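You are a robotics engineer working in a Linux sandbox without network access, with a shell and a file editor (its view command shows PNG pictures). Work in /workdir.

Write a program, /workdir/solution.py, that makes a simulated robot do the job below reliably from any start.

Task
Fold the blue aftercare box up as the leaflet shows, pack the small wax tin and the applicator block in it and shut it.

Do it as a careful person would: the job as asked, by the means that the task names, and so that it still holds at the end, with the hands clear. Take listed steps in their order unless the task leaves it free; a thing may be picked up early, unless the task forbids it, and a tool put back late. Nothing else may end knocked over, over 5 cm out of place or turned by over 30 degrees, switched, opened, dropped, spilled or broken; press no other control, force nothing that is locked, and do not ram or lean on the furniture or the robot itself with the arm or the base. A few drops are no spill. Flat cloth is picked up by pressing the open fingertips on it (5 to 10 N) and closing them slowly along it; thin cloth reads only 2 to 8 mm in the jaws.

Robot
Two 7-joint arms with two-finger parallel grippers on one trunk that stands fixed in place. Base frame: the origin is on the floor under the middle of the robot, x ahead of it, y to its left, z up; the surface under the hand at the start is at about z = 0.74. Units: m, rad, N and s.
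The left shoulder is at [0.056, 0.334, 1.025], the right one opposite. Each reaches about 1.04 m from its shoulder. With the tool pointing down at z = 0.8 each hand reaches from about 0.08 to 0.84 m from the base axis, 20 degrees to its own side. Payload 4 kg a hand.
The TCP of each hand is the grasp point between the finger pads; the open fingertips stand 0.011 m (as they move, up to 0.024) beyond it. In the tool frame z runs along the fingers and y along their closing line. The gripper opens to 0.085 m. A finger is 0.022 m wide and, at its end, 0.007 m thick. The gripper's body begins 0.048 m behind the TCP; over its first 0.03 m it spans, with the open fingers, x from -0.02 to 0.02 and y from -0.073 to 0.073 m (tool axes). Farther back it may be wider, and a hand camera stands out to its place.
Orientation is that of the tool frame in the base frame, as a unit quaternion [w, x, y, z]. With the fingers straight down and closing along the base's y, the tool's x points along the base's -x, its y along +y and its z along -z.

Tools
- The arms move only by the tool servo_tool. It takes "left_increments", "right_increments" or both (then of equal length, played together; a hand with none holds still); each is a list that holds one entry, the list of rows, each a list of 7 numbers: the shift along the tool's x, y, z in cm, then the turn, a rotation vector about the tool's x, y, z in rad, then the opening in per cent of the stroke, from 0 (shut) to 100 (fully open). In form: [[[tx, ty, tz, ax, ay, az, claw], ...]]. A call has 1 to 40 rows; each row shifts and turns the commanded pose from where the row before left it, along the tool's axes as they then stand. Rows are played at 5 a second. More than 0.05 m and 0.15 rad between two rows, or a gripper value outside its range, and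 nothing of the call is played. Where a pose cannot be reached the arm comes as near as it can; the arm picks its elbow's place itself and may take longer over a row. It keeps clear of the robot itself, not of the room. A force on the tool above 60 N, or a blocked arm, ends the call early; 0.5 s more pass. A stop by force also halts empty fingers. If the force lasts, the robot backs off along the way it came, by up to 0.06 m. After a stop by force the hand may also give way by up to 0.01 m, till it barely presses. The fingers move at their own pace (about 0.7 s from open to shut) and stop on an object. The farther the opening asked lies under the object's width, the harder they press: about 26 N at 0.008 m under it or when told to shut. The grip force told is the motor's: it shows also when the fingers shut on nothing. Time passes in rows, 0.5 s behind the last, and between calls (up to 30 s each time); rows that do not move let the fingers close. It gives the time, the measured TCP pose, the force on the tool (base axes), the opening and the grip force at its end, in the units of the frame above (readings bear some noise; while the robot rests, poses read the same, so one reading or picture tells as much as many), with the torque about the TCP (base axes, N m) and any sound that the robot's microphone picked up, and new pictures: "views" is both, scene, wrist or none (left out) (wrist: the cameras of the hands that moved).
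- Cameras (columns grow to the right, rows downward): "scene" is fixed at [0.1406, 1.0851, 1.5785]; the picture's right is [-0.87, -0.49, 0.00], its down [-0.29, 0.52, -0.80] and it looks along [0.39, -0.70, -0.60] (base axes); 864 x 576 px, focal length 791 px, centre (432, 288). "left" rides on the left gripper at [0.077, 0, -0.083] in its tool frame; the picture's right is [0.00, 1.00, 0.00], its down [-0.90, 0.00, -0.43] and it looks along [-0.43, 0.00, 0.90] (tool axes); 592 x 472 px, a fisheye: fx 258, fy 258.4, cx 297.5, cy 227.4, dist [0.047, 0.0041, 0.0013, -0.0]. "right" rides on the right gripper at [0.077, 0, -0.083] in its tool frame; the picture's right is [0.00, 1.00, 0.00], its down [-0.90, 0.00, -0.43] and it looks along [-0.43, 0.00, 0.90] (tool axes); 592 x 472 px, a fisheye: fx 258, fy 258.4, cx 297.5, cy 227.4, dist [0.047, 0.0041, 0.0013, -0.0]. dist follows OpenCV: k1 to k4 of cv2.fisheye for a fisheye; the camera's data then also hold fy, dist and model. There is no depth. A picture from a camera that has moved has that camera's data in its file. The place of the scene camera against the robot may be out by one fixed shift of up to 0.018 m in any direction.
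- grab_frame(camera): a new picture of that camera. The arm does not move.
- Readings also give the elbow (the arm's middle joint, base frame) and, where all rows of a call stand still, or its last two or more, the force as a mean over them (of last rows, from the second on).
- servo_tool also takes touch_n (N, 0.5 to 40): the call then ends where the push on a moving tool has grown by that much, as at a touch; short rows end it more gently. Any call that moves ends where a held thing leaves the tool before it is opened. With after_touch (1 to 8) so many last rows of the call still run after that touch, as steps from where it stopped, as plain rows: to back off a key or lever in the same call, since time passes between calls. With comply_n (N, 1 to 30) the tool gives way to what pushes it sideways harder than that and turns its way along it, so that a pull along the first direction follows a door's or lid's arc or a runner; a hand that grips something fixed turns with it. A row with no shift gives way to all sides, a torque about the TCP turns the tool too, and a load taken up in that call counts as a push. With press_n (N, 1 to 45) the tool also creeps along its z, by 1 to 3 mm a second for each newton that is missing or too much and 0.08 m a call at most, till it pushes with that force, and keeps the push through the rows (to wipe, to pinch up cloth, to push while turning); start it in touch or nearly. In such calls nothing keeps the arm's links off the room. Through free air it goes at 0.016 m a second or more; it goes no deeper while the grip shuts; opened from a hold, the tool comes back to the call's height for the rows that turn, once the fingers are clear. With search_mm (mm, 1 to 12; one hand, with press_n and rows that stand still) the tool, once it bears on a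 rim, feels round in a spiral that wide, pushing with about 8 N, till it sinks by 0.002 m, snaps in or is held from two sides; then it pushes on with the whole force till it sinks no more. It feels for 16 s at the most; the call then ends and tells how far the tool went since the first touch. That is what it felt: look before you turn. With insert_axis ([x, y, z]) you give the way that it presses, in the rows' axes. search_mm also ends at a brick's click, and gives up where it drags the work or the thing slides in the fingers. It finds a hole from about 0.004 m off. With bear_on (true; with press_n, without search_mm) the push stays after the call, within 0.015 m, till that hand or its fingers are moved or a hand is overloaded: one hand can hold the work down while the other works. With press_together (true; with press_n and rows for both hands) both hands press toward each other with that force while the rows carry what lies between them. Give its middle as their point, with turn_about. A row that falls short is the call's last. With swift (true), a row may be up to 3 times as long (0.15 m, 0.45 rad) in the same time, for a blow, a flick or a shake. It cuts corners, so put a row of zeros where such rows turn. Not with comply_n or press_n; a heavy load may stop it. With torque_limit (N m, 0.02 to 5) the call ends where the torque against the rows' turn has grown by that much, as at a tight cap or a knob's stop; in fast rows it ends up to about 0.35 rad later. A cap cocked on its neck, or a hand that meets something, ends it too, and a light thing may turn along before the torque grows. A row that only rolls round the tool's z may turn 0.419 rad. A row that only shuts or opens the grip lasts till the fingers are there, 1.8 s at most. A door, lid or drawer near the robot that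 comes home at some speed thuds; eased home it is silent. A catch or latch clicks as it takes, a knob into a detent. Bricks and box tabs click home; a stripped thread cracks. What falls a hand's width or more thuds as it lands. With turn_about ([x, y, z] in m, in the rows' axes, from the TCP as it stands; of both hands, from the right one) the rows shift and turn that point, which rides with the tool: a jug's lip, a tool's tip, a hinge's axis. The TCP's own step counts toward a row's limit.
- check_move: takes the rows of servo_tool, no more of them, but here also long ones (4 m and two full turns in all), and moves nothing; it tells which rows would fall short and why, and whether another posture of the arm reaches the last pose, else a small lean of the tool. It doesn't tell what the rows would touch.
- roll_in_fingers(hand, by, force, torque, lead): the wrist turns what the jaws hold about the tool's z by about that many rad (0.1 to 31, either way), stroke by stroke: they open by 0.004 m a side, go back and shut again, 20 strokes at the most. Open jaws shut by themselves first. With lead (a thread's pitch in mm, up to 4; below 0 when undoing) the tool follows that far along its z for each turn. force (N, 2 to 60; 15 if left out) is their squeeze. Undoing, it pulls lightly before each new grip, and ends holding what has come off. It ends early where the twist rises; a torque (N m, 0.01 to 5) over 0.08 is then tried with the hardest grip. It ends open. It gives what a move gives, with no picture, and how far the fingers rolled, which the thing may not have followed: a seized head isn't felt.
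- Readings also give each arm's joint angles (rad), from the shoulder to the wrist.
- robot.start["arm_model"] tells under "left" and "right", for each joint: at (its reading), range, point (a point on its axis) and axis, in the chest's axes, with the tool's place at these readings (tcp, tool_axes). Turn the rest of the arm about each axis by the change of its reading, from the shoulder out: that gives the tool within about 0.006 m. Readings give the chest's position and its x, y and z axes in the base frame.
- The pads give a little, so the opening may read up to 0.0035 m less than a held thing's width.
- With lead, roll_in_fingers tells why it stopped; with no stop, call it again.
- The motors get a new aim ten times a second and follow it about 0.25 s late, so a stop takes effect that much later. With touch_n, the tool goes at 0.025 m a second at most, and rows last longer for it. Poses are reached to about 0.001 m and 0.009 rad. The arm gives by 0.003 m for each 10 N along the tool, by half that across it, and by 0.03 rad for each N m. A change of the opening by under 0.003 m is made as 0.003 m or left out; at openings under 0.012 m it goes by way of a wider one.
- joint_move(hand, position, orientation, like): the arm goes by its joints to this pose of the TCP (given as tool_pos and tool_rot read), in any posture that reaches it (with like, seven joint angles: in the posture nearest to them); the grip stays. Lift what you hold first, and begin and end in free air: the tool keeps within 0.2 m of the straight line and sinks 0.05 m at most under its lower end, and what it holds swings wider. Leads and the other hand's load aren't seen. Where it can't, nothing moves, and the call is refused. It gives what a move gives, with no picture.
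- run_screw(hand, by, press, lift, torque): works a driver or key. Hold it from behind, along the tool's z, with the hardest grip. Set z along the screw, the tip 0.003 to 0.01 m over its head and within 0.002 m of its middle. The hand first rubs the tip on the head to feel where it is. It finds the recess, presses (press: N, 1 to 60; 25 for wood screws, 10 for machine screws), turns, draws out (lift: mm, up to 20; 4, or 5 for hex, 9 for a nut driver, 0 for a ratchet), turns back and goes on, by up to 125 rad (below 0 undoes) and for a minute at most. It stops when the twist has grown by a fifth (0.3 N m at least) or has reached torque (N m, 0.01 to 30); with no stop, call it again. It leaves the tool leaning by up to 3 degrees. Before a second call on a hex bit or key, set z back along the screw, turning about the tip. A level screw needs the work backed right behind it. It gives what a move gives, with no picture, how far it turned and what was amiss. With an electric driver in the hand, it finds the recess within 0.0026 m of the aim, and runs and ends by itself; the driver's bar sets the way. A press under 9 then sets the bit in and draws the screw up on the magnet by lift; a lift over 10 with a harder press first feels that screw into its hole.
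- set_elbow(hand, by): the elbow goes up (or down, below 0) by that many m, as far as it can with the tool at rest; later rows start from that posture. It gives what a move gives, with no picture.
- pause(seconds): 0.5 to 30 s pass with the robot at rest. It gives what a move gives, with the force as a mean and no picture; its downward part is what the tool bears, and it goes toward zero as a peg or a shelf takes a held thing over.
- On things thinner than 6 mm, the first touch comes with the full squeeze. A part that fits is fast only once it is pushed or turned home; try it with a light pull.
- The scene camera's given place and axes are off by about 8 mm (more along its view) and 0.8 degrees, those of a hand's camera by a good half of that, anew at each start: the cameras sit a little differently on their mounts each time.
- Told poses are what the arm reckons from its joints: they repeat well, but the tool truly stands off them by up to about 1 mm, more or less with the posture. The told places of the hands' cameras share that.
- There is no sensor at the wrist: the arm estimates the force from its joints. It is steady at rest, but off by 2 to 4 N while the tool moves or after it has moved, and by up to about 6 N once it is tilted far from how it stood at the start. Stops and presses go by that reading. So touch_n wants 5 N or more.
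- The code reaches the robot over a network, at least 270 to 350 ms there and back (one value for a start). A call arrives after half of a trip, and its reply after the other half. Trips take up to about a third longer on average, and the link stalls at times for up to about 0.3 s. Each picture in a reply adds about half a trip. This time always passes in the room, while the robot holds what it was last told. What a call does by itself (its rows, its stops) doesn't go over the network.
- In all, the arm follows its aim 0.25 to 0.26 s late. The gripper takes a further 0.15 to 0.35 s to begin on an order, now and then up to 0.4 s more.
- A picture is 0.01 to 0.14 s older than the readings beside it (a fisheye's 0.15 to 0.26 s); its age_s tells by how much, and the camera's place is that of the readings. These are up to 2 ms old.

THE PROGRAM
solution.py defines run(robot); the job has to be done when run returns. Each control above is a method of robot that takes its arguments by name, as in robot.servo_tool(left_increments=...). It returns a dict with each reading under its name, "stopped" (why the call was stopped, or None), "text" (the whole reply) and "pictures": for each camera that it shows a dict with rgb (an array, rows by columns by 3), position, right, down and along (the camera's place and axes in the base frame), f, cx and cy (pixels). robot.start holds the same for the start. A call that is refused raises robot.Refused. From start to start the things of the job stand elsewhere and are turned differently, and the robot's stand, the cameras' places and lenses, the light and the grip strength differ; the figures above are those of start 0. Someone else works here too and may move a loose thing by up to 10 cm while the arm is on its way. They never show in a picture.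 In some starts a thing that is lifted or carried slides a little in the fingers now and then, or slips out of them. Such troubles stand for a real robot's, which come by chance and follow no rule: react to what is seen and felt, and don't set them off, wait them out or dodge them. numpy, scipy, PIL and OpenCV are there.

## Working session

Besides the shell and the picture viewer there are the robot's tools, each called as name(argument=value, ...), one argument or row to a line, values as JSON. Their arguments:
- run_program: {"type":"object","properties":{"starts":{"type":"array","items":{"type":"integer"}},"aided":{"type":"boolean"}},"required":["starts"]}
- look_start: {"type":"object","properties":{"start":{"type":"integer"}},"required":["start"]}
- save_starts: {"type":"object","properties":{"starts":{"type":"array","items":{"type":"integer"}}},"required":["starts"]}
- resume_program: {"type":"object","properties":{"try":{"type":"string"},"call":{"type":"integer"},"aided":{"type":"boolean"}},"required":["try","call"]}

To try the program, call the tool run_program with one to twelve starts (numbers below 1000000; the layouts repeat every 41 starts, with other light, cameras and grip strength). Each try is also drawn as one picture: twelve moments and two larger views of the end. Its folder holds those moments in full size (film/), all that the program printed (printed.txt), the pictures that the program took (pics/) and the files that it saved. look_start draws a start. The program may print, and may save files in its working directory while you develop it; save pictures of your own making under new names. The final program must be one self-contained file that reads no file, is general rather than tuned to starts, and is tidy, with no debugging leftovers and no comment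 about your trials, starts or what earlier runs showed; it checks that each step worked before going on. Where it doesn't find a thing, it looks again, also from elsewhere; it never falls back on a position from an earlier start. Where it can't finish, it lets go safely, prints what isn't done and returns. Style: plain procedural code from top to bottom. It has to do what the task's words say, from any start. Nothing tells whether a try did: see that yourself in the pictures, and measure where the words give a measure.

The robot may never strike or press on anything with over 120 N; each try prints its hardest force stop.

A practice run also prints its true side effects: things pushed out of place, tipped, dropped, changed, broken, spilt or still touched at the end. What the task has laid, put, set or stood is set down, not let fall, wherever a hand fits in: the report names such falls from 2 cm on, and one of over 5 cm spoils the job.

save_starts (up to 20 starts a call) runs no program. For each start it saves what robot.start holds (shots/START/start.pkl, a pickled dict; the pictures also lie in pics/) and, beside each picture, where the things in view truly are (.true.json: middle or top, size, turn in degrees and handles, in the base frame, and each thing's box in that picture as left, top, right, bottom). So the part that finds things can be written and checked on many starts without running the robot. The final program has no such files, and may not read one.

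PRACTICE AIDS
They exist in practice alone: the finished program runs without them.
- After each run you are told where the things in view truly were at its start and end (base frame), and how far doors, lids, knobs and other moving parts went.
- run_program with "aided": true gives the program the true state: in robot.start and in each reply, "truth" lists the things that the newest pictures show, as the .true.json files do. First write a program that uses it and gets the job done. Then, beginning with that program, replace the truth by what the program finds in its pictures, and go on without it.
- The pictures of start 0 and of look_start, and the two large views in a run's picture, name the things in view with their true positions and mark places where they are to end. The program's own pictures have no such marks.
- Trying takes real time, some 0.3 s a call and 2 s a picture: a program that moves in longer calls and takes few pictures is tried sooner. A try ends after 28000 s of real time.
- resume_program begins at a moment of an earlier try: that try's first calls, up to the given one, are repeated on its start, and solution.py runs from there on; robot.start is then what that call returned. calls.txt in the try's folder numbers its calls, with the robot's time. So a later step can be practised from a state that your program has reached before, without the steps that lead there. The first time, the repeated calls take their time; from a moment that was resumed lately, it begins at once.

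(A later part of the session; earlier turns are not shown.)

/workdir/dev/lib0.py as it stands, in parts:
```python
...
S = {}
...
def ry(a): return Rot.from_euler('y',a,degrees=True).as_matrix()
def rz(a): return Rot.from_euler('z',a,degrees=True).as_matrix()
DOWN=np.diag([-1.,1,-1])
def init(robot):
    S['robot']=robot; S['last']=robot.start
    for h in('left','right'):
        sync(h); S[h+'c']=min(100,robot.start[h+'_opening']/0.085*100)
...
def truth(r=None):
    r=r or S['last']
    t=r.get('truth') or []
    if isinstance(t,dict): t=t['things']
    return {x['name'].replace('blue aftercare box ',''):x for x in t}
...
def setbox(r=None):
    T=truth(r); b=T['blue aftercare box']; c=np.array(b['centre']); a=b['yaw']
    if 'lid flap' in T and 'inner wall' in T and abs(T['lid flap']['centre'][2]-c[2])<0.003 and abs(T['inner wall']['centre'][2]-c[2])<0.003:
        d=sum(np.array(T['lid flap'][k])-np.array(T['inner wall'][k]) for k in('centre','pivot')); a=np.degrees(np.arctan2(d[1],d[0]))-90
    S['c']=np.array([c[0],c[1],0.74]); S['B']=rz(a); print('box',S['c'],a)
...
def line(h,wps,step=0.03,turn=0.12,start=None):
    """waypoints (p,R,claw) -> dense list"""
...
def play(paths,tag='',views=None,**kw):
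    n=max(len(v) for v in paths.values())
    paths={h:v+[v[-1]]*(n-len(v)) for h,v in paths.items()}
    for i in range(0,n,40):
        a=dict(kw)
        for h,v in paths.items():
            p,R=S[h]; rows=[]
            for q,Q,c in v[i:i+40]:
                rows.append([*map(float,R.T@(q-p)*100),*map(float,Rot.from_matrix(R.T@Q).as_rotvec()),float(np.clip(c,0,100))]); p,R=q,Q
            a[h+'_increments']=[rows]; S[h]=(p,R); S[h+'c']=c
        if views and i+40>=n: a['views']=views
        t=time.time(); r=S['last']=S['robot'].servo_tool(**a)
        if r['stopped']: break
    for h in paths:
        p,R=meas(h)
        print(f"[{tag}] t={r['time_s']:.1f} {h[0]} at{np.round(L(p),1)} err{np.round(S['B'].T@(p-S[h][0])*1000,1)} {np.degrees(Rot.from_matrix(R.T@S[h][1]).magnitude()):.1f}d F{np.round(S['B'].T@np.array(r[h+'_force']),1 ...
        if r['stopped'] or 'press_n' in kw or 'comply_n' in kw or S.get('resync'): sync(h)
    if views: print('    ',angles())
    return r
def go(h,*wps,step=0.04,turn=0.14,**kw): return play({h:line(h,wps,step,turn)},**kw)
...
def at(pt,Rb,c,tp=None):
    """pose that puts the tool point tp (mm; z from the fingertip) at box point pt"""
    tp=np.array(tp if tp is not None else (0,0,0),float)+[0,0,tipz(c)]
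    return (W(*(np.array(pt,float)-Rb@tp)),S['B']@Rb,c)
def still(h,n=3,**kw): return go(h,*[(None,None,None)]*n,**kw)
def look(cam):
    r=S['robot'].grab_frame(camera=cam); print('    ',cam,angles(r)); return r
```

run_program(
  starts=[7],
  aided=true,
)

```text
start 7: the program ran to its end; ended at 27 s after 14 calls; force stops 0; side effects: care box is still touched; picture: runs/008_start7/film.png
truly, at the start (base frame, m): blue aftercare box middle [0.552, 0.183, 0.741], turned 3.0 degrees; small wax tin middle [0.586, -0.079, 0.749], turned 139.0 degrees; blue aftercare box inside top [0.552, 0.185, 0.743], turned 3.0 degrees; applicator block middle [0.718, -0.081, 0.749], turned 113.0 degrees; blue aftercare box left side middle [0.45, 0.177, 0.741], turned to -0.0 degrees (shut 90.0, open 0.0); blue aftercare box left back ear middle [0.444, 0.284, 0.741], turned to 0.0 degrees (shut 90.0, open 0.0); blue aftercare box left front ear middle [0.456, 0.07, 0.741], turned to -0.0 degrees (shut 90.0, open 0.0); blue aftercare box back wall middle [0.546, 0.29, 0.741], turned to -0.0 degrees (shut 90.0, open 0.0); blue aftercare box front wall middle [0.558, 0.076, 0.741], turned to -0.0 degrees (shut 90.0, open 0.0); blue aftercare box wall top middle [0.56, 0.047, 0.741], turned to -0.0 degrees (shut 90.0, open 0.0); blue aftercare box left lid wing middle [0.448, 0.39, 0.741], turned to 0.0 degrees (shut 90.0, open 0.0); blue aftercare box inner wall middle [0.562, 0.019, 0.741], turned to 0.0 degrees (shut 90.0, open 0.0); blue aftercare box right side middle [0.654, 0.189, 0.741], turned to -0.0 degrees (shut 90.0, open 0.0); blue aftercare box lid middle [0.54, 0.392, 0.741], turned to 0.0 degrees (shut 90.0, open 0.0); blue aftercare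 box right back ear middle [0.647, 0.296, 0.741], turned to 0.0 degrees (shut 90.0, open 0.0); blue aftercare box right front ear middle [0.66, 0.082, 0.741], turned to -0.0 degrees (shut 90.0, open 0.0)
truly, at the end (base frame, m): blue aftercare box middle [0.548, 0.177, 0.741], turned 4.0 degrees; small wax tin middle [0.586, -0.079, 0.749], turned 139.0 degrees; blue aftercare box inside top [0.547, 0.179, 0.743], turned 4.0 degrees; applicator block middle [0.718, -0.081, 0.749], turned 113.0 degrees; blue aftercare box left side middle [0.446, 0.169, 0.742], turned to 1.3 degrees (shut 90.0, open 0.0); blue aftercare box right side middle [0.649, 0.185, 0.742], turned to 0.0 degrees (shut 90.0, open 0.0); blue aftercare box front wall middle [0.556, 0.07, 0.742], turned to 0.0 degrees (shut 90.0, open 0.0); blue aftercare box left back ear middle [0.438, 0.276, 0.742], turned to 0.0 degrees (shut 90.0, open 0.0); blue aftercare box left front ear middle [0.454, 0.062, 0.742], turned to 0.0 degrees (shut 90.0, open 0.0); blue aftercare box right front ear middle [0.658, 0.078, 0.742], turned to 0.0 degrees (shut 90.0, open 0.0); blue aftercare box back wall middle [0.539, 0.284, 0.741], turned to 0.0 degrees (shut 90.0, open 0.0); blue aftercare box right back ear middle [0.641, 0.292, 0.742], turned to 0.1 degrees (shut 90.0, open 0.0); blue aftercare box wall top middle [0.558, 0.042, 0.742], turned to -0.0 degrees (shut 90.0, open 0.0); blue aftercare box inner wall middle [0.56, 0.013, 0.742], turned to -0.0 degrees (shut 90.0, open 0.0); blue aftercare box lid middle [0.531, 0.386, 0.741], turned to -0.0 degrees (shut 90.0, open 0.0); blue aftercare box right lid wing middle [0.622, 0.396, 0.742], turned to 0.0 degrees (shut 90.0, open 0.0)
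truly, parts that move: blue aftercare box left side turns from 90 (shut) to 0 (open) degrees: -0 at the start, -0 to 1.3 on the way, 1.3 at the end; blue aftercare box left back ear turns from 90 (shut) to 0 (open) degrees: 0 at the start, 0 to 0 on the way, 0 at the end; blue aftercare box left front ear turns from 90 (shut) to 0 (open) degrees: -0 at the start, -0 to -0 on the way, 0 at the end; blue aftercare box back wall turns from 90 (shut) to 0 (open) degrees: -0 at the start, -0 to 0.1 on the way, 0 at the end; blue aftercare box front wall turns from 90 (shut) to 0 (open) degrees: -0 at the start, -0 to 0.1 on the way, 0 at the end; blue aftercare box wall top turns from 90 (shut) to 0 (open) degrees: -0 at the start, -0 to -0 on the way, -0 at the end; blue aftercare box left lid wing turns from 90 (shut) to 0 (open) degrees: 0 at the start, 0 to 0 on the way, 0 at the end; blue aftercare box inner wall turns from 90 (shut) to 0 (open) degrees: 0 at the start, 0 to 0 on the way, -0 at the end
box [0.552 0.183 0.74 ] 3.0
[pre] t=3.1 l at[50.4  0.3 30.7] err[ 0.4  0.3 -0.3] 0.3d F[-0.5  0.1  1.6] o=85.3  
[pre] t=3.1 r at[-155.8 -199.9  143.2] err[-0.5  0.1 -0.2] 0.3d F[ 0.6 -0.4  0.4] o=0.0  
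[touch] t=5.3 l at[50.6 -0.  13.4] err[ 0.6 -0.   2.4] 0.2d F[-2.1  0.9  2.5] o=85.3 stopped in row 5 (left hand): the force on the tool changed by as much as was asked; the commanded pose now lies on the row's line, as far along as the tool got 
[bear] t=7.3 l at[50.6 -0.5 13. ] err[ 0.1 -0.4  7.6] 0.2d F[-5.2  1.4 14.6] o=85.6  
[drag-x] t=9.2 l at[40.9 -0.2 12.8] err[ 5.4 -0.2  7.4] 0.6d F[ 2.1 -0.  11. ] o=85.6  
     bw=0 fw=0 iw=-0 lbe=0 lfe=0 ls=0 lid=-0 rbe=0 rfe=0 rlw=0 rs=0 wt=-0 box=[0.542, 0.182, 0.741] 3.0 t0
[bear] t=11.4 l at[40.4 -0.7 12.4] err[ 4.9 -0.7 19. ] 0.7d F[-4.8  1.4 30.2] o=86.1  
[drag-y] t=13.7 l at[ 41.7 -10.7  11.5] err[ 6.1  9.3 18.1] 1.6d F[-2.6 13.1 31. ] o=86.7  
     bw=0 fw=0 iw=-0 lbe=0 lfe=0 ls=0 lid=-0 rbe=0 rfe=0 rlw=0 rs=0 wt=-0 box=[0.544, 0.177, 0.741] 4.0 t0
[drag+y] t=16.1 l at[41.8 -6.3 11.4] err[ 6.3 -6.3 18. ] 1.5d F[-0.5 -3.3 29.2] o=87.2  
     bw=0 fw=0 iw=-0 lbe=0 lfe=0 ls=0 lid=-0 rbe=0 rfe=0 rlw=0 rs=0 wt=-0 box=[0.544, 0.177, 0.741] 4.0 t0
box [0.544 0.177 0.74 ] 4.0
[pre] t=18.8 r at[-146.3   -0.9   37.3] err[-1.1 -0.9 -1.1] 0.3d F[-1.2  1.1  0.5] o=0.0  
[up] t=20.3 r at[-146.    -0.7   24.5] err[-0.8 -0.7  0.1] 0.3d F[-0.4  0.6  4.4] o=0.0  
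[in] t=22.7 r at[-139.2   -0.7   24.4] err[-5.9 -0.7  0. ] 0.4d F[-1.8  1.1  2.8] o=0.0 stopped in row 6 (right hand): the force on the tool changed by as much as was asked; the commanded pose now lies on the row's line, as far along as the tool got 
[-0.2, 0.9, 5.3]
[diag] t=24.1 r at[-130.9   -1.    32.9] err[ 0.3 -0.3 -1.5] 0.1d F[-1.  -0.9 -0.2] o=0.0  
[1.2, 0.2, 3.1]
     left bw=0 fw=0 iw=-0 lbe=0 lfe=0 llw=0 ls=1 lid=-0 rbe=0 rfe=0 rs=0 wt=-0 box=[0.548, 0.177, 0.741] 4.0 t0
[diag] t=26.1 r at[-124.5   -1.1   43.4] err[ 0.7 -0.4 -1. ] 0.2d F[-0.5 -0.7  0.4] o=0.0  
[1.1, 0.1, 3.2]
     left bw=0 fw=0 iw=-0 lbe=0 lfe=0 ls=1 lid=-0 rbe=0 rfe=0 rlw=0 rs=0 wt=-0 box=[0.548, 0.177, 0.741] 4.0 t0
```

```bash
cd /workdir; python3 - <<'E'
s=open('dev/lib0.py').read()
s=s.replace("""o={r[h+'_opening']*1000:.1f}",r['stopped'] or ''""","""o={r[h+'_opening']*1000:.1f}", (f"oF{np.round(S['B'].T@np.array(r[('left' if h=='right' else 'right')+'_force']),0)}" if len(paths)==1 else ''),(r['stopped'] or '')[:70]""")
open('dev/lib0.py','w').write(s)
E
cat > dev/e2.py <<'E'
N=(None,None,None)
def run(robot):
    init(robot); setbox()
    Rl=DOWN
    Rr=ry(-3)@DOWN
    tp=(-11,0,0)
    play({'left':line('left',[at((50,0,20),Rl,100)]),'right':line('right',[at((-143,-200,120),Rr,0,tp)])},tag='pre')
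    go('left',at((50,0,4),Rl,100),step=0.01,tag='near')
    still('left',6,press_n=20,bear_on=True,tag='bear')
    go('right',at((-143,0,100),Rr,0,tp),at((-133,0,15),Rr,0,tp),tag='pre')
    z0=1.0
    go('right',at((-133,0,z0+0.2),Rr,0,tp),step=0.005,tag='down')
    for x in(-126,-124,-122):
        go('right',at((x,0,z0+0.2),Rr,0,tp),N,N,step=0.003,tag=f'in{x}')
    def arc(a,r): return at((-76.5-r*np.cos(np.radians(a)),0,z0+0.2+r*np.sin(np.radians(a))),Rr,0,tp)
    go('right',*[arc(a,45.5) for a in range(2,11,2)],N,N,tag='arc10');look('left')
    go('right',*[arc(a,46) for a in range(12,21,2)],N,N,tag='arc20');look('left')
    go('right',*[arc(a,47) for a in range(22,41,2)],N,N,tag='arc40');look('left')
    go('right',at((-140,0,20),Rr,0,tp),step=0.005,tag='rel');look('left')
E
cat dev/lib0.py dev/e2.py > solution.py
```

```text
(no output)
```

run_program(
  starts=[7],
  aided=true,
)

```text
start 7: the program ran to its end; ended at 27 s after 16 calls; force stops 0; side effects: care box is still touched; picture: runs/009_start7/film.png
truly, at the start (base frame, m): blue aftercare box middle [0.552, 0.183, 0.741], turned 3.0 degrees; small wax tin middle [0.586, -0.079, 0.749], turned 139.0 degrees; blue aftercare box inside top [0.552, 0.185, 0.743], turned 3.0 degrees; applicator block middle [0.718, -0.081, 0.749], turned 113.0 degrees; blue aftercare box left side middle [0.45, 0.177, 0.741], turned to -0.0 degrees (shut 90.0, open 0.0); blue aftercare box left back ear middle [0.444, 0.284, 0.741], turned to 0.0 degrees (shut 90.0, open 0.0); blue aftercare box left front ear middle [0.456, 0.07, 0.741], turned to -0.0 degrees (shut 90.0, open 0.0); blue aftercare box back wall middle [0.546, 0.29, 0.741], turned to -0.0 degrees (shut 90.0, open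 0.0); blue aftercare box front wall middle [0.558, 0.076, 0.741], turned to -0.0 degrees (shut 90.0, open 0.0); blue aftercare box wall top middle [0.56, 0.047, 0.741], turned to -0.0 degrees (shut 90.0, open 0.0); blue aftercare box left lid wing middle [0.448, 0.39, 0.741], turned to 0.0 degrees (shut 90.0, open 0.0); blue aftercare box inner wall middle [0.562, 0.019, 0.741], turned to 0.0 degrees (shut 90.0, open 0.0); blue aftercare box right side middle [0.654, 0.189, 0.741], turned to -0.0 degrees (shut 90.0, open 0.0); blue aftercare box lid middle [0.54, 0.392, 0.741], turned to 0.0 degrees (shut 90.0, open 0.0); blue aftercare box right back ear middle [0.647, 0.296, 0.741], turned to 0.0 degrees (shut 90.0, open 0.0); blue aftercare box right front ear middle [0.66, 0.082, 0.741], turned to -0.0 degrees (shut 90.0, open 0.0)
truly, at the end (base frame, m): blue aftercare box middle [0.554, 0.183, 0.741], turned 3.0 degrees; small wax tin middle [0.586, -0.079, 0.749], turned 139.0 degrees; blue aftercare box inside top [0.553, 0.185, 0.743], turned 3.0 degrees; applicator block middle [0.718, -0.081, 0.749], turned 113.0 degrees; blue aftercare box right side middle [0.656, 0.189, 0.742], turned to 0.0 degrees (shut 90.0, open 0.0); blue aftercare box left side middle [0.452, 0.177, 0.742], turned to 1.0 degrees (shut 90.0, open 0.0); blue aftercare box front wall middle [0.56, 0.076, 0.742], turned to 0.0 degrees (shut 90.0, open 0.0); blue aftercare box right front ear middle [0.661, 0.082, 0.742], turned to 0.0 degrees (shut 90.0, open 0.0); blue aftercare box right back ear middle [0.649, 0.296, 0.742], turned to 0.0 degrees (shut 90.0, open 0.0); blue aftercare box back wall middle [0.547, 0.29, 0.741], turned to 0.0 degrees (shut 90.0, open 0.0); blue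 aftercare box left back ear middle [0.446, 0.284, 0.742], turned to 0.0 degrees (shut 90.0, open 0.0); blue aftercare box left front ear middle [0.458, 0.07, 0.742], turned to 0.0 degrees (shut 90.0, open 0.0); blue aftercare box wall top middle [0.561, 0.047, 0.742], turned to -0.0 degrees (shut 90.0, open 0.0); blue aftercare box inner wall middle [0.563, 0.019, 0.742], turned to -0.0 degrees (shut 90.0, open 0.0); blue aftercare box lid middle [0.542, 0.392, 0.742], turned to -0.0 degrees (shut 90.0, open 0.0); blue aftercare box right lid wing middle [0.633, 0.401, 0.742], turned to 0.0 degrees (shut 90.0, open 0.0)
truly, parts that move: blue aftercare box left side turns from 90 (shut) to 0 (open) degrees: -0 at the start, -0 to 1 on the way, 1 at the end; blue aftercare box left back ear turns from 90 (shut) to 0 (open) degrees: 0 at the start, 0 to 0 on the way, 0 at the end; blue aftercare box left front ear turns from 90 (shut) to 0 (open) degrees: -0 at the start, -0 to -0 on the way, 0 at the end; blue aftercare box back wall turns from 90 (shut) to 0 (open) degrees: -0 at the start, -0 to -0 on the way, 0 at the end; blue aftercare box front wall turns from 90 (shut) to 0 (open) degrees: -0 at the start, -0 to -0 on the way, 0 at the end; blue aftercare box wall top turns from 90 (shut) to 0 (open) degrees: -0 at the start, -0 to -0 on the way, -0 at the end; blue aftercare box left lid wing turns from 90 (shut) to 0 (open) degrees: 0 at the start, 0 to 0 on the way, 0 at the end; blue aftercare box inner wall turns from 90 (shut) to 0 (open) degrees: 0 at the start, 0 to 0 on the way, -0 at the end
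box [0.552 0.183 0.74 ] 3.0
[pre] t=3.1 l at[50.4  0.3 30.7] err[ 0.4  0.3 -0.3] 0.3d F[-0.5  0.1  1.6] o=85.3   
[pre] t=3.1 r at[-155.8 -199.9  143.2] err[-0.5  0.1 -0.2] 0.3d F[ 0.6 -0.4  0.4] o=0.0   
[near] t=4.3 l at[50.   0.1 14.7] err[-0.   0.1 -0.3] 0.3d F[-0.5  0.4  0.7] o=85.3 oF[ 1. -0.  0.]  
[bear] t=6.4 l at[50.8 -0.3 12.8] err[ 0.8 -0.3 -2.2] 0.4d F[-5.4  0.4 20.1] o=85.6 oF[ 1. -0.  0.]  
[pre] t=9.0 r at[-146.4    0.6   38.8] err[-1.1  0.6  0.4] 0.0d F[-0.6 -0.2  0.6] o=0.0 oF[-5.  0. 19.]  
[down] t=10.5 r at[-146.8   -0.3   24.4] err[-1.6 -0.3 -0.2] 0.2d F[ 0.5 -0.1  0.3] o=0.0 oF[-5.  0. 20.]  
[in-126] t=12.3 r at[-139.5   -0.3   24.6] err[-1.3 -0.3  0. ] 0.2d F[-0.6  0.   1. ] o=0.0 oF[-5.  0. 20.]  
[in-124] t=13.8 r at[-139.2   -0.3   24.9] err[-3.  -0.3  0.3] 0.3d F[-3.6  0.3  1.2] o=0.0 oF[-5.  0. 20.]  
[in-122] t=15.2 r at[-138.3    0.1   24.4] err[-4.   0.1 -0.2] 0.4d F[-5.   0.3  1.7] o=0.0 oF[-3.  0. 19.]  
[arc10] t=17.4 r at[-134.8   -0.8   32.4] err[-1.3 -0.8 -0.1] 0.2d F[-0.4  0.4  1.8] o=0.0 oF[-3.  0. 19.]  
     left bw=0 fw=0 iw=-0 lbe=0 lfe=0 ls=1 lid=-0 rbe=0 rfe=0 rlw=0 rs=0 wt=-0 box=[0.553, 0.183, 0.741] 3.0 t0
[arc20] t=20.2 r at[-133.1   -0.2   40.8] err[-1.1 -0.2  0.5] 0.2d F[-2.6 -0.4 -1.5] o=0.0 oF[-3. -0. 19.]  
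     left bw=0 fw=0 iw=-0 lbe=0 lfe=0 ls=1 lid=-0 rbe=0 rfe=0 rlw=0 rs=0 wt=-0 box=[0.553, 0.183, 0.741] 3.0 t0
[arc40] t=23.9 r at[-126.1   -0.5   55. ] err[-1.4 -0.5  0.2] 0.2d F[-1.2  0.5  1.6] o=0.0 oF[-3.  0. 19.]  
     left bw=0 fw=0 iw=-0 lbe=0 lfe=0 ls=1 lid=-0 rbe=0 rfe=0 rlw=0 rs=0 wt=-0 box=[0.553, 0.183, 0.741] 3.0 t0
[rel] t=26.5 r at[-153.7   -0.1   43.6] err[-1.5 -0.1  0.2] 0.2d F[-0.1 -1.4  1.8] o=0.0 oF[-3. -0. 19.]  
     left bw=0 fw=0 iw=-0 lbe=0 lfe=0 ls=1 lid=-0 rbe=0 rfe=0 rlw=0 rs=0 wt=-0 box=[0.553, 0.183, 0.741] 3.0 t0
```

```bash
cd /workdir; cat > dev/e2.py <<'E'
N=(None,None,None)
def run(robot):
    init(robot); setbox()
    Rl=DOWN
    Rr=ry(-3)@DOWN
    tp=(-11,0,0)
    play({'left':line('left',[at((60,0,20),Rl,100)]),'right':line('right',[at((-143,-200,120),Rr,0,tp)])},tag='pre')
    go('left',at((60,0,4),Rl,100),step=0.01,tag='near')
    go('left',(S['left'][0]-S['B']@[0.006,0,0],None,None),N,N,N,N,N,N,press_n=35,bear_on=True,tag='bear')
    go('right',at((-143,0,100),Rr,0,tp),at((-133,0,15),Rr,0,tp),tag='pre')
    z0=0.8
    for push,da in((8,0.5),(13,1),(18,1)):
        go('right',at((-135,0,10),Rr,0,tp),at((-131,0,z0),Rr,0,tp),step=0.005,tag='down')
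        go('right',at((-127.5+push,0,z0),Rr,0,tp),N,N,step=0.003,tag=f'in{push}')
        def arc(a,r): return at((-76.5-51*np.cos(np.radians(a))+r,0,z0+51*np.sin(np.radians(a))),Rr,0,tp)
        go('right',*[arc(a,push) for a in np.arange(da,8.1,da)],N,N,tag='arc8');r=look('left')
        if truth(r)['left side']['now']>5: break
        setbox(r)
    go('right',*[arc(a,push*0.8) for a in range(10,21,2)],N,N,tag='arc20');look('left')
    go('right',at((-140,0,20),Rr,0,tp),step=0.005,tag='rel');look('left')
E
cat dev/lib0.py dev/e2.py > solution.py
```

```text
(no output)
```

run_program(
  starts=[7],
  aided=true,
)

```text
start 7: the program ran to its end; ended at 24 s after 12 calls; force stops 0; side effects: care box is still touched; picture: runs/010_start7/film.png
truly, at the start (base frame, m): blue aftercare box middle [0.552, 0.183, 0.741], turned 3.0 degrees; small wax tin middle [0.586, -0.079, 0.749], turned 139.0 degrees; blue aftercare box inside top [0.552, 0.185, 0.743], turned 3.0 degrees; applicator block middle [0.718, -0.081, 0.749], turned 113.0 degrees; blue aftercare box left side middle [0.45, 0.177, 0.741], turned to -0.0 degrees (shut 90.0, open 0.0); blue aftercare box left back ear middle [0.444, 0.284, 0.741], turned to 0.0 degrees (shut 90.0, open 0.0); blue aftercare box left front ear middle [0.456, 0.07, 0.741], turned to -0.0 degrees (shut 90.0, open 0.0); blue aftercare box back wall middle [0.546, 0.29, 0.741], turned to -0.0 degrees (shut 90.0, open 0.0); blue aftercare box front wall middle [0.558, 0.076, 0.741], turned to -0.0 degrees (shut 90.0, open 0.0); blue aftercare box wall top middle [0.56, 0.047, 0.741], turned to -0.0 degrees (shut 90.0, open 0.0); blue aftercare box left lid wing middle [0.448, 0.39, 0.741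], turned to 0.0 degrees (shut 90.0, open 0.0); blue aftercare box inner wall middle [0.562, 0.019, 0.741], turned to 0.0 degrees (shut 90.0, open 0.0); blue aftercare box right side middle [0.654, 0.189, 0.741], turned to -0.0 degrees (shut 90.0, open 0.0); blue aftercare box lid middle [0.54, 0.392, 0.741], turned to 0.0 degrees (shut 90.0, open 0.0); blue aftercare box right back ear middle [0.647, 0.296, 0.741], turned to 0.0 degrees (shut 90.0, open 0.0); blue aftercare box right front ear middle [0.66, 0.082, 0.741], turned to -0.0 degrees (shut 90.0, open 0.0)
truly, at the end (base frame, m): blue aftercare box middle [0.553, 0.183, 0.741], turned 3.0 degrees; small wax tin middle [0.586, -0.079, 0.749], turned 139.0 degrees; blue aftercare box inside top [0.553, 0.184, 0.743], turned 3.0 degrees; applicator block middle [0.718, -0.081, 0.749], turned 113.0 degrees; blue aftercare box right side middle [0.655, 0.188, 0.741], turned to 0.0 degrees (shut 90.0, open 0.0); blue aftercare box left side middle [0.451, 0.177, 0.742], turned to 0.6 degrees (shut 90.0, open 0.0); blue aftercare box right front ear middle [0.661, 0.081, 0.742], turned to 0.0 degrees (shut 90.0, open 0.0); blue aftercare box right back ear middle [0.649, 0.295, 0.742], turned to 0.0 degrees (shut 90.0, open 0.0); blue aftercare box front wall middle [0.559, 0.076, 0.742], turned to 0.0 degrees (shut 90.0, open 0.0); blue aftercare box back wall middle [0.548, 0.29, 0.741], turned to 0.0 degrees (shut 90.0, open 0.0); blue aftercare box left back ear middle [0.446, 0.284, 0.742], turned to 0.0 degrees (shut 90.0, open 0.0); blue aftercare box left front ear middle [0.457, 0.07, 0.742], turned to 0.0 degrees (shut 90.0, open 0.0); blue aftercare box wall top middle [0.561, 0.047, 0.742], turned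 to -0.0 degrees (shut 90.0, open 0.0); blue aftercare box inner wall middle [0.562, 0.018, 0.742], turned to -0.0 degrees (shut 90.0, open 0.0); blue aftercare box right lid wing middle [0.633, 0.4, 0.742], turned to 0.0 degrees (shut 90.0, open 0.0); blue aftercare box lid middle [0.542, 0.392, 0.742], turned to -0.0 degrees (shut 90.0, open 0.0)
truly, parts that move: blue aftercare box left side turns from 90 (shut) to 0 (open) degrees: -0 at the start, -0 to 5.1 on the way, 0.6 at the end; blue aftercare box left back ear turns from 90 (shut) to 0 (open) degrees: 0 at the start, 0 to 0 on the way, 0 at the end; blue aftercare box left front ear turns from 90 (shut) to 0 (open) degrees: -0 at the start, -0 to -0 on the way, 0 at the end; blue aftercare box back wall turns from 90 (shut) to 0 (open) degrees: -0 at the start, -0 to -0 on the way, 0 at the end; blue aftercare box front wall turns from 90 (shut) to 0 (open) degrees: -0 at the start, -0 to -0 on the way, 0 at the end; blue aftercare box wall top turns from 90 (shut) to 0 (open) degrees: -0 at the start, -0 to -0 on the way, -0 at the end; blue aftercare box left lid wing turns from 90 (shut) to 0 (open) degrees: 0 at the start, 0 to 0 on the way, 0 at the end; blue aftercare box inner wall turns from 90 (shut) to 0 (open) degrees: 0 at the start, 0 to 0 on the way, -0 at the end
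box [0.552 0.183 0.74 ] 3.0
[pre] t=3.1 l at[60.9  0.2 30.6] err[ 0.9  0.2 -0.4] 0.1d F[-0.1  0.3  1.7] o=85.3   
[pre] t=3.1 r at[-155.7 -199.9  143.3] err[-0.4  0.1 -0.1] 0.4d F[ 0.1 -0.2 -0.2] o=0.0   
[near] t=4.3 l at[60.1  0.1 14.9] err[ 0.1  0.1 -0.1] 0.1d F[-0.7  1.1  0.9] o=85.3 oF[-0. -0. -0.]  
[bear] t=6.6 l at[57.2 -0.1 12.5] err[ 3.2 -0.1 -2.5] 0.6d F[-6.7  3.4 36.4] o=85.6 oF[-0. -0. -0.]  
[pre] t=9.2 r at[-146.8   -0.1   38.7] err[-1.6 -0.1  0.3] 0.3d F[ 1.4 -0.3  0.6] o=0.0 oF[-7.  3. 36.]  
[down] t=11.1 r at[-144.9   -0.1   24.6] err[-1.7 -0.1  0.4] 0.4d F[1.6 0.3 2.2] o=0.0 oF[-6.  3. 36.]  
[in8] t=13.1 r at[-138.6    0.5   24.2] err[-6.8  0.5  0. ] 0.8d F[-9.6 -1.3  2.5] o=0.0 oF[-4.  2. 34.]  
[arc8] t=17.6 r at[-137.5    0.1   28.8] err[-6.2  0.1 -2.5] 0.8d F[-6.9  1.4 -1.3] o=0.0 oF[-3.  1. 34.]  
     left bw=0 fw=0 iw=-0 lbe=0 lfe=0 ls=5 lid=-0 rbe=0 rfe=0 rlw=0 rs=0 wt=-0 box=[0.553, 0.183, 0.741] 3.0 t0
[arc20] t=20.5 r at[-131.4   -0.4   41.8] err[-1.1 -0.4  0.2] 0.0d F[-1.1  1.1  1.2] o=0.0 oF[-3.  1. 34.]  
     left bw=0 fw=0 iw=-0 lbe=0 lfe=0 ls=1 lid=-0 rbe=0 rfe=0 rlw=0 rs=0 wt=-0 box=[0.553, 0.183, 0.741] 3.0 t0
[rel] t=23.7 r at[-153.1    0.1   42.8] err[-0.9  0.1 -0.6] 0.2d F[-0.6  0.8  0.2] o=0.0 oF[-3.  1. 34.]  
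     left bw=0 fw=0 iw=-0 lbe=0 lfe=0 ls=1 lid=-0 rbe=0 rfe=0 rlw=0 rs=0 wt=-0 box=[0.553, 0.183, 0.741] 3.0 t0
```

```bash
cd /workdir; cat > dev/e2.py <<'E'
N=(None,None,None)
def run(robot):
    init(robot); setbox()
    Rl=DOWN
    Rr=ry(-3)@DOWN
    tp=(-11,0,0)
    play({'left':line('left',[at((62,0,20),Rl,100)]),'right':line('right',[at((-143,-200,120),Rr,0,tp)])},tag='pre')
    go('left',at((62,0,4),Rl,100),step=0.01,tag='near')
    go('left',(S['left'][0]-S['B']@[0.006,0,0],None,None),N,N,N,N,N,N,press_n=35,bear_on=True,tag='bear')
    go('right',at((-143,0,100),Rr,0,tp),at((-133,0,15),Rr,0,tp),tag='pre')
    z0=0.8
    for push,da in((14,1),(20,1)):
        go('right',at((-135,0,10),Rr,0,tp),at((-131,0,z0),Rr,0,tp),step=0.005,tag='down')
        go('right',at((-127.5+push,0,z0),Rr,0,tp),N,N,step=0.003,tag=f'in{push}')
        def arc(a,r): return at((-76.5-51*np.cos(np.radians(a))+r,0,z0+51*np.sin(np.radians(a))),Rr,0,tp)
        for a0 in(0,4,8,12,16):
            go('right',*[arc(a0+a,push) for a in np.arange(da,4.1,da)],N,N,tag=f'arc{a0+4}')
        r=look('left')
        if truth(r)['left side']['now']>5: break
        setbox(r)
    go('right',*[arc(a,push*0.7) for a in range(22,31,2)],N,N,tag='arc30');look('left')
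    go('right',*[arc(a,push*0.5) for a in range(32,41,2)],N,N,tag='arc40');look('left')
    go('right',at((-140,0,20),Rr,0,tp),step=0.005,tag='rel');look('left')
E
cat dev/lib0.py dev/e2.py > solution.py
```

```text
(no output)
```

run_program(
  starts=[7],
  aided=true,
)

```text
start 7: the program ran to its end; ended at 49 s after 26 calls; force stops 0; side effects: care box is still touched; picture: runs/011_start7/film.png
truly, at the start (base frame, m): blue aftercare box middle [0.552, 0.183, 0.741], turned 3.0 degrees; small wax tin middle [0.586, -0.079, 0.749], turned 139.0 degrees; blue aftercare box inside top [0.552, 0.185, 0.743], turned 3.0 degrees; applicator block middle [0.718, -0.081, 0.749], turned 113.0 degrees; blue aftercare box left side middle [0.45, 0.177, 0.741], turned to -0.0 degrees (shut 90.0, open 0.0); blue aftercare box left back ear middle [0.444, 0.284, 0.741], turned to 0.0 degrees (shut 90.0, open 0.0); blue aftercare box left front ear middle [0.456, 0.07, 0.741], turned to -0.0 degrees (shut 90.0, open 0.0); blue aftercare box back wall middle [0.546, 0.29, 0.741], turned to -0.0 degrees (shut 90.0, open 0.0); blue aftercare box front wall middle [0.558, 0.076, 0.741], turned to -0.0 degrees (shut 90.0, open 0.0); blue aftercare box wall top middle [0.56, 0.047, 0.741], turned to -0.0 degrees (shut 90.0, open 0.0); blue aftercare box left lid wing middle [0.448, 0.39, 0.741], turned to 0.0 degrees (shut 90.0, open 0.0); blue aftercare box inner wall middle [0.562, 0.019, 0.741], turned to 0.0 degrees (shut 90.0, open 0.0); blue aftercare box right side middle [0.654, 0.189, 0.741], turned to -0.0 degrees (shut 90.0, open 0.0); blue aftercare box lid middle [0.54, 0.392, 0.741], turned to 0.0 degrees (shut 90.0, open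 0.0); blue aftercare box right back ear middle [0.647, 0.296, 0.741], turned to 0.0 degrees (shut 90.0, open 0.0); blue aftercare box right front ear middle [0.66, 0.082, 0.741], turned to -0.0 degrees (shut 90.0, open 0.0)
truly, at the end (base frame, m): blue aftercare box middle [0.56, 0.183, 0.741], turned 3.0 degrees; small wax tin middle [0.586, -0.079, 0.749], turned 139.0 degrees; blue aftercare box inside top [0.56, 0.185, 0.743], turned 3.0 degrees; applicator block middle [0.718, -0.081, 0.749], turned 113.0 degrees; blue aftercare box right side middle [0.662, 0.189, 0.742], turned to 0.1 degrees (shut 90.0, open 0.0); blue aftercare box left side middle [0.458, 0.178, 0.742], turned to 2.1 degrees (shut 90.0, open 0.0); blue aftercare box right front ear middle [0.668, 0.081, 0.742], turned to 0.0 degrees (shut 90.0, open 0.0); blue aftercare box right back ear middle [0.657, 0.295, 0.742], turned to 0.2 degrees (shut 90.0, open 0.0); blue aftercare box front wall middle [0.566, 0.076, 0.742], turned to 0.1 degrees (shut 90.0, open 0.0); blue aftercare box back wall middle [0.555, 0.291, 0.741], turned to 0.0 degrees (shut 90.0, open 0.0); blue aftercare box left front ear middle [0.464, 0.071, 0.742], turned to 0.0 degrees (shut 90.0, open 0.0); blue aftercare box left back ear middle [0.453, 0.285, 0.742], turned to 0.0 degrees (shut 90.0, open 0.0); blue aftercare box wall top middle [0.567, 0.047, 0.742], turned to -0.0 degrees (shut 90.0, open 0.0); blue aftercare box inner wall middle [0.569, 0.019, 0.742], turned to -0.0 degrees (shut 90.0, open 0.0); leaflet middle [0.821, 0.25, 0.873], turned -95.0 degrees; blue aftercare box right lid wing middle [0.641, 0.4, 0.742], turned to 0.0 degrees (shut 90.0, open 0.0)
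truly, parts that move: blue aftercare box left side turns from 90 (shut) to 0 (open) degrees: -0 at the start, -0 to 17 on the way, 2.1 at the end; blue aftercare box left back ear turns from 90 (shut) to 0 (open) degrees: 0 at the start, 0 to 0 on the way, 0 at the end; blue aftercare box left front ear turns from 90 (shut) to 0 (open) degrees: -0 at the start, -0 to -0 on the way, 0 at the end; blue aftercare box back wall turns from 90 (shut) to 0 (open) degrees: -0 at the start, -0 to -0 on the way, 0 at the end; blue aftercare box front wall turns from 90 (shut) to 0 (open) degrees: -0 at the start, -0 to 0.1 on the way, 0.1 at the end; blue aftercare box wall top turns from 90 (shut) to 0 (open) degrees: -0 at the start, -0 to -0 on the way, -0 at the end; blue aftercare box left lid wing turns from 90 (shut) to 0 (open) degrees: 0 at the start, 0 to 0 on the way, -0 at the end; blue aftercare box inner wall turns from 90 (shut) to 0 (open) degrees: 0 at the start, 0 to 0 on the way, -0 at the end
0.5 -0.2] 0.4d F[1.6 0.  0.4] o=0.0 oF[-6.  4. 35.]  
[down] t=11.2 r at[-144.5   -0.6   24.6] err[-1.3 -0.6  0.4] 0.3d F[-1.2  0.3  1.2] o=0.0 oF[-6.  4. 35.]  
[in14] t=13.6 r at[-136.3    0.8   24.4] err[-10.6   0.8   0.2] 1.0d F[-13.7  -1.7   3.7] o=0.0 oF[-3.  3. 35.]  
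[arc4] t=15.7 r at[-135.7    0.7   25.1] err[-10.1   0.7  -2.6] 1.1d F[-12.4  -1.2   0.3] o=0.0 oF[-2.  3. 34.]  
[arc8] t=17.7 r at[-135.2    0.7   28.7] err[-10.    0.7  -2.6] 1.1d F[-10.4   0.    0.4] o=0.0 oF[-2.  3. 34.]  
[arc12] t=19.7 r at[-134.4    0.4   32.1] err[-9.7  0.4 -2.7] 1.1d F[-11.   -0.   -0.9] o=0.0 oF[-1.  2. 34.]  
[arc16] t=21.8 r at[-125.3   -0.5   38.8] err[-1.5 -0.5  0.6] 0.1d F[-1.1  0.9  0.8] o=0.0 oF[-1.  2. 34.]  
[arc20] t=23.8 r at[-123.8   -0.6   41.8] err[-1.1 -0.6  0.2] 0.1d F[-0.6  1.4  0. ] o=0.0 oF[-1.  3. 34.]  
     left bw=0 fw=0 iw=-0 lbe=0 lfe=0 ls=0 rbe=0 rfe=0 rlw=0 rs=0 wt=-0 box=[0.556, 0.183, 0.741] 3.0 t0
box [0.556 0.183 0.74 ] 3.0
[down] t=26.8 r at[-144.5   -0.1   25.1] err[-1.3 -0.1  0.9] 0.1d F[0.4 0.4 0.8] o=0.0 oF[-1.  2. 34.]  
[in20] t=29.6 r at[-135.9    2.3   24.7] err[-16.1   2.3   0.5] 1.5d F[-19.5  -4.2   6.9] o=0.0 oF[ 2.  1. 34.]  
[arc4] t=31.8 r at[-135.3    2.4   24.4] err[-15.6   2.4  -3.3] 1.6d F[-17.4  -2.3   0.8] o=0.0 oF[ 3.  2. 34.]  
[arc8] t=33.9 r at[-134.4    1.9   28. ] err[-15.1   1.9  -3.3] 1.6d F[-15.4  -0.6   0.9] o=0.0 oF[ 4.  1. 34.]  
[arc12] t=35.9 r at[-134.     2.1   31.8] err[-15.3   2.1  -3. ] 1.7d F[-16.5  -1.7  -0.6] o=0.0 oF[ 4.  1. 34.]  
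[arc16] t=38.0 r at[-133.     2.1   35.2] err[-15.2   2.1  -3. ] 1.7d F[-17.9  -0.8  -1.3] o=0.0 oF[ 5.  1. 33.]  
[arc20] t=40.0 r at[-131.7    2.5   39.3] err[-15.1   2.5  -2.3] 1.6d F[-17.5  -1.1   0.3] o=0.0 oF[ 5.  1. 33.]  
     left bw=0 fw=0 iw=-0 lbe=0 lfe=0 ls=17 rbe=0 rfe=0 rlw=0 rs=0 wt=-0 box=[0.561, 0.184, 0.741] 3.0 t0
[arc30] t=42.9 r at[-120.6    0.2   50.2] err[-1.6  0.2  0.5] 0.1d F[-1.2  0.3  0.9] o=0.0 oF[ 5.  2. 34.]  
     left bw=0 fw=0 iw=-0 lbe=0 lfe=0 ls=2 rbe=0 rfe=0 rlw=0 rs=0 wt=-0 box=[0.561, 0.184, 0.741] 3.0 t0
[arc40] t=45.6 r at[-119.3    0.2   57.2] err[-1.4  0.2  0.2] 0.1d F[-0.4 -0.9  0.6] o=0.0 oF[ 5.  1. 34.]  
     left bw=0 fw=0 iw=-0 lbe=0 lfe=0 ls=2 rbe=0 rfe=0 rlw=0 rs=0 wt=-0 box=[0.56, 0.184, 0.741] 3.0 t0
[rel] t=48.6 r at[-154.    -0.3   43.6] err[-1.8 -0.3  0.2] 0.3d F[0.9 1.6 0.4] o=0.0 oF[ 4.  1. 34.]  
     left bw=0 fw=0 iw=-0 lbe=0 lfe=0 ls=2 rbe=0 rfe=0 rlw=0 rs=0 wt=-0 box=[0.56, 0.183, 0.741] 3.0 t0
```

```bash
cd /workdir; cat > dev/e2.py <<'E'
N=(None,None,None)
def run(robot):
    init(robot); setbox()
    Rl=rz(180)@DOWN
    Rr=ry(-5)@rz(-90)@DOWN
    sg=-np.sign(Rr[0,1]); tp=(0,sg*42.5,0)
    play({'left':line('left',[at((-40,50,200),rz(90)@DOWN,100),at((0,50,150),Rl,100),at((62,0,20),Rl,100)]),'right':line('right',[at((-143,-250,120),Rr,100,tp)])},tag='pre')
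    go('left',at((62,0,4),Rl,100),step=0.01,tag='near')
    go('left',(S['left'][0]-S['B']@[0.008,0,0],None,None),N,N,N,N,N,N,press_n=40,bear_on=True,tag='bear')
    go('right',at((-153,0,100),Rr,100,tp),at((-135,0,15),Rr,100,tp),tag='pre',views='wrist')
    setbox()
    z0=0.6
    for push,amax in((7,20),(11,20),(15,30),(15,50),(15,70)):
        go('right',at((-135,0,40),Rr,100,tp),at((-135,0,10),Rr,100,tp),at((-131,0,z0),Rr,100,tp),step=0.01,tag='down',views='wrist')
        setbox()
        go('right',at((-127.5+push,0,z0),Rr,100,tp),N,step=0.004,tag=f'in{push}')
        def arc(a,r): return at((-76.5-(51-r)*np.cos(np.radians(a)),0,z0+(51-r)*np.sin(np.radians(a))),Rr,100,tp)
        go('right',*[arc(a,push) for a in np.arange(3,amax+.1,3)],N,N,tag=f'arc{amax}',views='wrist')
    go('right',at((-140,0,40),Rr,100,tp),step=0.005,tag='rel',views='wrist')
E
cat dev/lib0.py dev/e2.py > solution.py
```

```text
(no output)
```

run_program(
  starts=[7],
  aided=true,
)

```text
start 7: the program ran to its end; ended at 52 s after 20 calls; force stops 0; side effects: care box is still touched; picture: runs/012_start7/film.png
truly, at the start (base frame, m): blue aftercare box middle [0.552, 0.183, 0.741], turned 3.0 degrees; small wax tin middle [0.586, -0.079, 0.749], turned 139.0 degrees; blue aftercare box inside top [0.552, 0.185, 0.743], turned 3.0 degrees; applicator block middle [0.718, -0.081, 0.749], turned 113.0 degrees; blue aftercare box left side middle [0.45, 0.177, 0.741], turned to -0.0 degrees (shut 90.0, open 0.0); blue aftercare box left back ear middle [0.444, 0.284, 0.741], turned to 0.0 degrees (shut 90.0, open 0.0); blue aftercare box left front ear middle [0.456, 0.07, 0.741], turned to -0.0 degrees (shut 90.0, open 0.0); blue aftercare box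 back wall middle [0.546, 0.29, 0.741], turned to -0.0 degrees (shut 90.0, open 0.0); blue aftercare box front wall middle [0.558, 0.076, 0.741], turned to -0.0 degrees (shut 90.0, open 0.0); blue aftercare box wall top middle [0.56, 0.047, 0.741], turned to -0.0 degrees (shut 90.0, open 0.0); blue aftercare box left lid wing middle [0.448, 0.39, 0.741], turned to 0.0 degrees (shut 90.0, open 0.0); blue aftercare box inner wall middle [0.562, 0.019, 0.741], turned to 0.0 degrees (shut 90.0, open 0.0); blue aftercare box right side middle [0.654, 0.189, 0.741], turned to -0.0 degrees (shut 90.0, open 0.0); blue aftercare box lid middle [0.54, 0.392, 0.741], turned to 0.0 degrees (shut 90.0, open 0.0); blue aftercare box right back ear middle [0.647, 0.296, 0.741], turned to 0.0 degrees (shut 90.0, open 0.0); blue aftercare box right front ear middle [0.66, 0.082, 0.741], turned to -0.0 degrees (shut 90.0, open 0.0)
truly, at the end (base frame, m): blue aftercare box middle [0.554, 0.182, 0.741], turned 3.0 degrees; small wax tin middle [0.586, -0.079, 0.749], turned 139.0 degrees; blue aftercare box inside top [0.554, 0.184, 0.743], turned 3.0 degrees; applicator block middle [0.718, -0.081, 0.749], turned 113.0 degrees; blue aftercare box right side middle [0.656, 0.188, 0.741], turned to 0.0 degrees (shut 90.0, open 0.0); blue aftercare box right back ear middle [0.65, 0.295, 0.742], turned to 0.0 degrees (shut 90.0, open 0.0); blue aftercare box right front ear middle [0.661, 0.081, 0.742], turned to 0.0 degrees (shut 90.0, open 0.0); blue aftercare box back wall middle [0.548, 0.29, 0.741], turned to 0.0 degrees (shut 90.0, open 0.0); blue aftercare box front wall middle [0.559, 0.075, 0.742], turned to -0.0 degrees (shut 90.0, open 0.0); blue aftercare box left side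 middle [0.452, 0.177, 0.742], turned to 0.0 degrees (shut 90.0, open 0.0); blue aftercare box left front ear middle [0.458, 0.07, 0.742], turned to -0.0 degrees (shut 90.0, open 0.0); blue aftercare box wall top middle [0.561, 0.046, 0.742], turned to -0.0 degrees (shut 90.0, open 0.0); blue aftercare box inner wall middle [0.563, 0.018, 0.742], turned to -0.0 degrees (shut 90.0, open 0.0); blue aftercare box left back ear middle [0.446, 0.284, 0.741], turned to 0.0 degrees (shut 90.0, open 0.0); blue aftercare box right lid wing middle [0.634, 0.4, 0.741], turned to 0.0 degrees (shut 90.0, open 0.0); blue aftercare box lid middle [0.542, 0.391, 0.742], turned to -0.0 degrees (shut 90.0, open 0.0)
truly, parts that move: blue aftercare box left side turns from 90 (shut) to 0 (open) degrees: -0 at the start, -0 to -0 on the way, 0 at the end; blue aftercare box left back ear turns from 90 (shut) to 0 (open) degrees: 0 at the start, 0 to 0 on the way, 0 at the end; blue aftercare box left front ear turns from 90 (shut) to 0 (open) degrees: -0 at the start, -0 to -0 on the way, -0 at the end; blue aftercare box back wall turns from 90 (shut) to 0 (open) degrees: -0 at the start, -0 to -0 on the way, 0 at the end; blue aftercare box front wall turns from 90 (shut) to 0 (open) degrees: -0 at the start, -0 to -0 on the way, -0 at the end; blue aftercare box wall top turns from 90 (shut) to 0 (open) degrees: -0 at the start, -0 to -0 on the way, -0 at the end; blue aftercare box left lid wing turns from 90 (shut) to 0 (open) degrees: 0 at the start, 0 to 0 on the way, 0 at the end; blue aftercare box inner wall turns from 90 (shut) to 0 (open) degrees: 0 at the start, 0 to 0 on the way, -0 at the end
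8 104.1] 0.2d F[-0.3 -0.2  1.1] o=85.3 oF[-10.   5.  40.]  
     bw=0 fw=0 iw=-0 lbe=0 lfe=0 ls=0 lid=-0 rbe=0 rfe=0 rlw=0 rs=0 wt=-0 box=[0.552, 0.183, 0.741] 3.0 t0
box [0.552 0.183 0.74 ] 3.0
[in11] t=22.1 r at[-102.8  -52.8  119.4] err[-27.7 -52.8 104.1] 0.2d F[-0.3 -0.2  1.1] o=85.3 oF[-10.   5.  40.]  
[arc20] t=24.6 r at[-102.8  -52.8  119.4] err[-29.6 -52.8  91.8] 0.2d F[-0.3 -0.2  1.1] o=85.3 oF[-10.   5.  40.]  
     bw=0 fw=0 iw=-0 lbe=0 lfe=0 ls=0 lid=-0 rbe=0 rfe=0 rlw=0 rs=0 wt=-0 box=[0.552, 0.183, 0.741] 3.0 t0
[down] t=25.8 r at[-102.8  -52.8  119.4] err[-13.2 -52.8 104.1] 0.2d F[-0.3 -0.1  1.1] o=85.3 oF[-10.   4.  40.]  
     bw=0 fw=0 iw=-0 lbe=0 lfe=0 ls=0 lid=-0 rbe=0 rfe=0 rlw=0 rs=0 wt=-0 box=[0.553, 0.183, 0.741] 3.0 t0
box [0.553 0.183 0.74 ] 3.0
[in15] t=27.0 r at[-103.8  -52.7  119.4] err[-32.7 -52.7 104.1] 0.2d F[-0.3 -0.1  1.1] o=85.3 oF[-10.   4.  40.]  
[arc30] t=30.3 r at[-103.8  -52.7  119.4] err[-37.5 -52.7  86.1] 0.2d F[-0.3 -0.1  1.1] o=85.3 oF[-9.  4. 40.]  
     bw=0 fw=0 iw=-0 lbe=0 lfe=0 ls=0 lid=-0 rbe=0 rfe=0 rlw=0 rs=0 wt=-0 box=[0.553, 0.183, 0.741] 3.0 t0
[down] t=31.5 r at[-103.8  -52.7  119.4] err[-14.2 -52.7 104.1] 0.2d F[-0.3 -0.1  1.1] o=85.3 oF[-9.  4. 40.]  
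     bw=0 fw=0 iw=-0 lbe=0 lfe=0 ls=0 lid=-0 rbe=0 rfe=0 rlw=0 rs=0 wt=-0 box=[0.553, 0.183, 0.741] 3.0 t0
box [0.553 0.183 0.74 ] 3.0
[in15] t=32.7 r at[-103.8  -52.7  119.4] err[-32.7 -52.7 104.1] 0.2d F[-0.3 -0.1  1.1] o=85.3 oF[-9.  4. 40.]  
[arc50] t=37.2 r at[-103.8  -52.7  119.4] err[-44.6 -52.7  77.4] 0.2d F[-0.3 -0.1  1.1] o=85.3 oF[-9.  4. 40.]  
     bw=0 fw=-0 iw=-0 lbe=0 lfe=0 ls=0 lid=-0 rbe=0 rfe=0 rlw=0 rs=0 wt=-0 box=[0.553, 0.183, 0.741] 3.0 t0
[down] t=40.0 r at[-134.1  -53.1   91.7] err[-44.4 -53.1  76.4] 0.2d F[-1.2 -0.8  0.6] o=85.3 oF[-9.  4. 39.]  
     bw=0 fw=-0 iw=-0 lbe=0 lfe=0 ls=0 lid=-0 rbe=0 rfe=0 rlw=0 rs=0 wt=-0 box=[0.553, 0.183, 0.741] 3.0 t0
box [0.553 0.183 0.74 ] 3.0
[in15] t=42.2 r at[-116.2  -52.8   92.1] err[-45.1 -52.8  76.8] 0.2d F[-0.8  0.6  0.4] o=85.3 oF[-8.  4. 39.]  
[arc70] t=48.0 r at[-103.9  -52.3  119.6] err[-55.9 -52.3  70.7] 0.2d F[-0.6  0.   0.6] o=85.3 oF[-8.  4. 39.]  
     bw=0 fw=-0 iw=-0 lbe=0 lfe=-0 ls=0 lid=-0 rbe=0 rfe=0 rlw=0 rs=0 wt=-0 box=[0.553, 0.182, 0.741] 3.0 t0
[rel] t=51.2 r at[-153.8  -52.6  124.8] err[-55.1 -52.6  70.1] 0.3d F[-0.5 -0.4 -0.4] o=85.3 oF[-8.  4. 39.]  
     bw=0 fw=-0 iw=-0 lbe=0 lfe=-0 ls=0 lid=-0 rbe=0 rfe=0 rlw=0 rs=0 wt=-0 box=[0.554, 0.182, 0.741] 3.0 t0
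```

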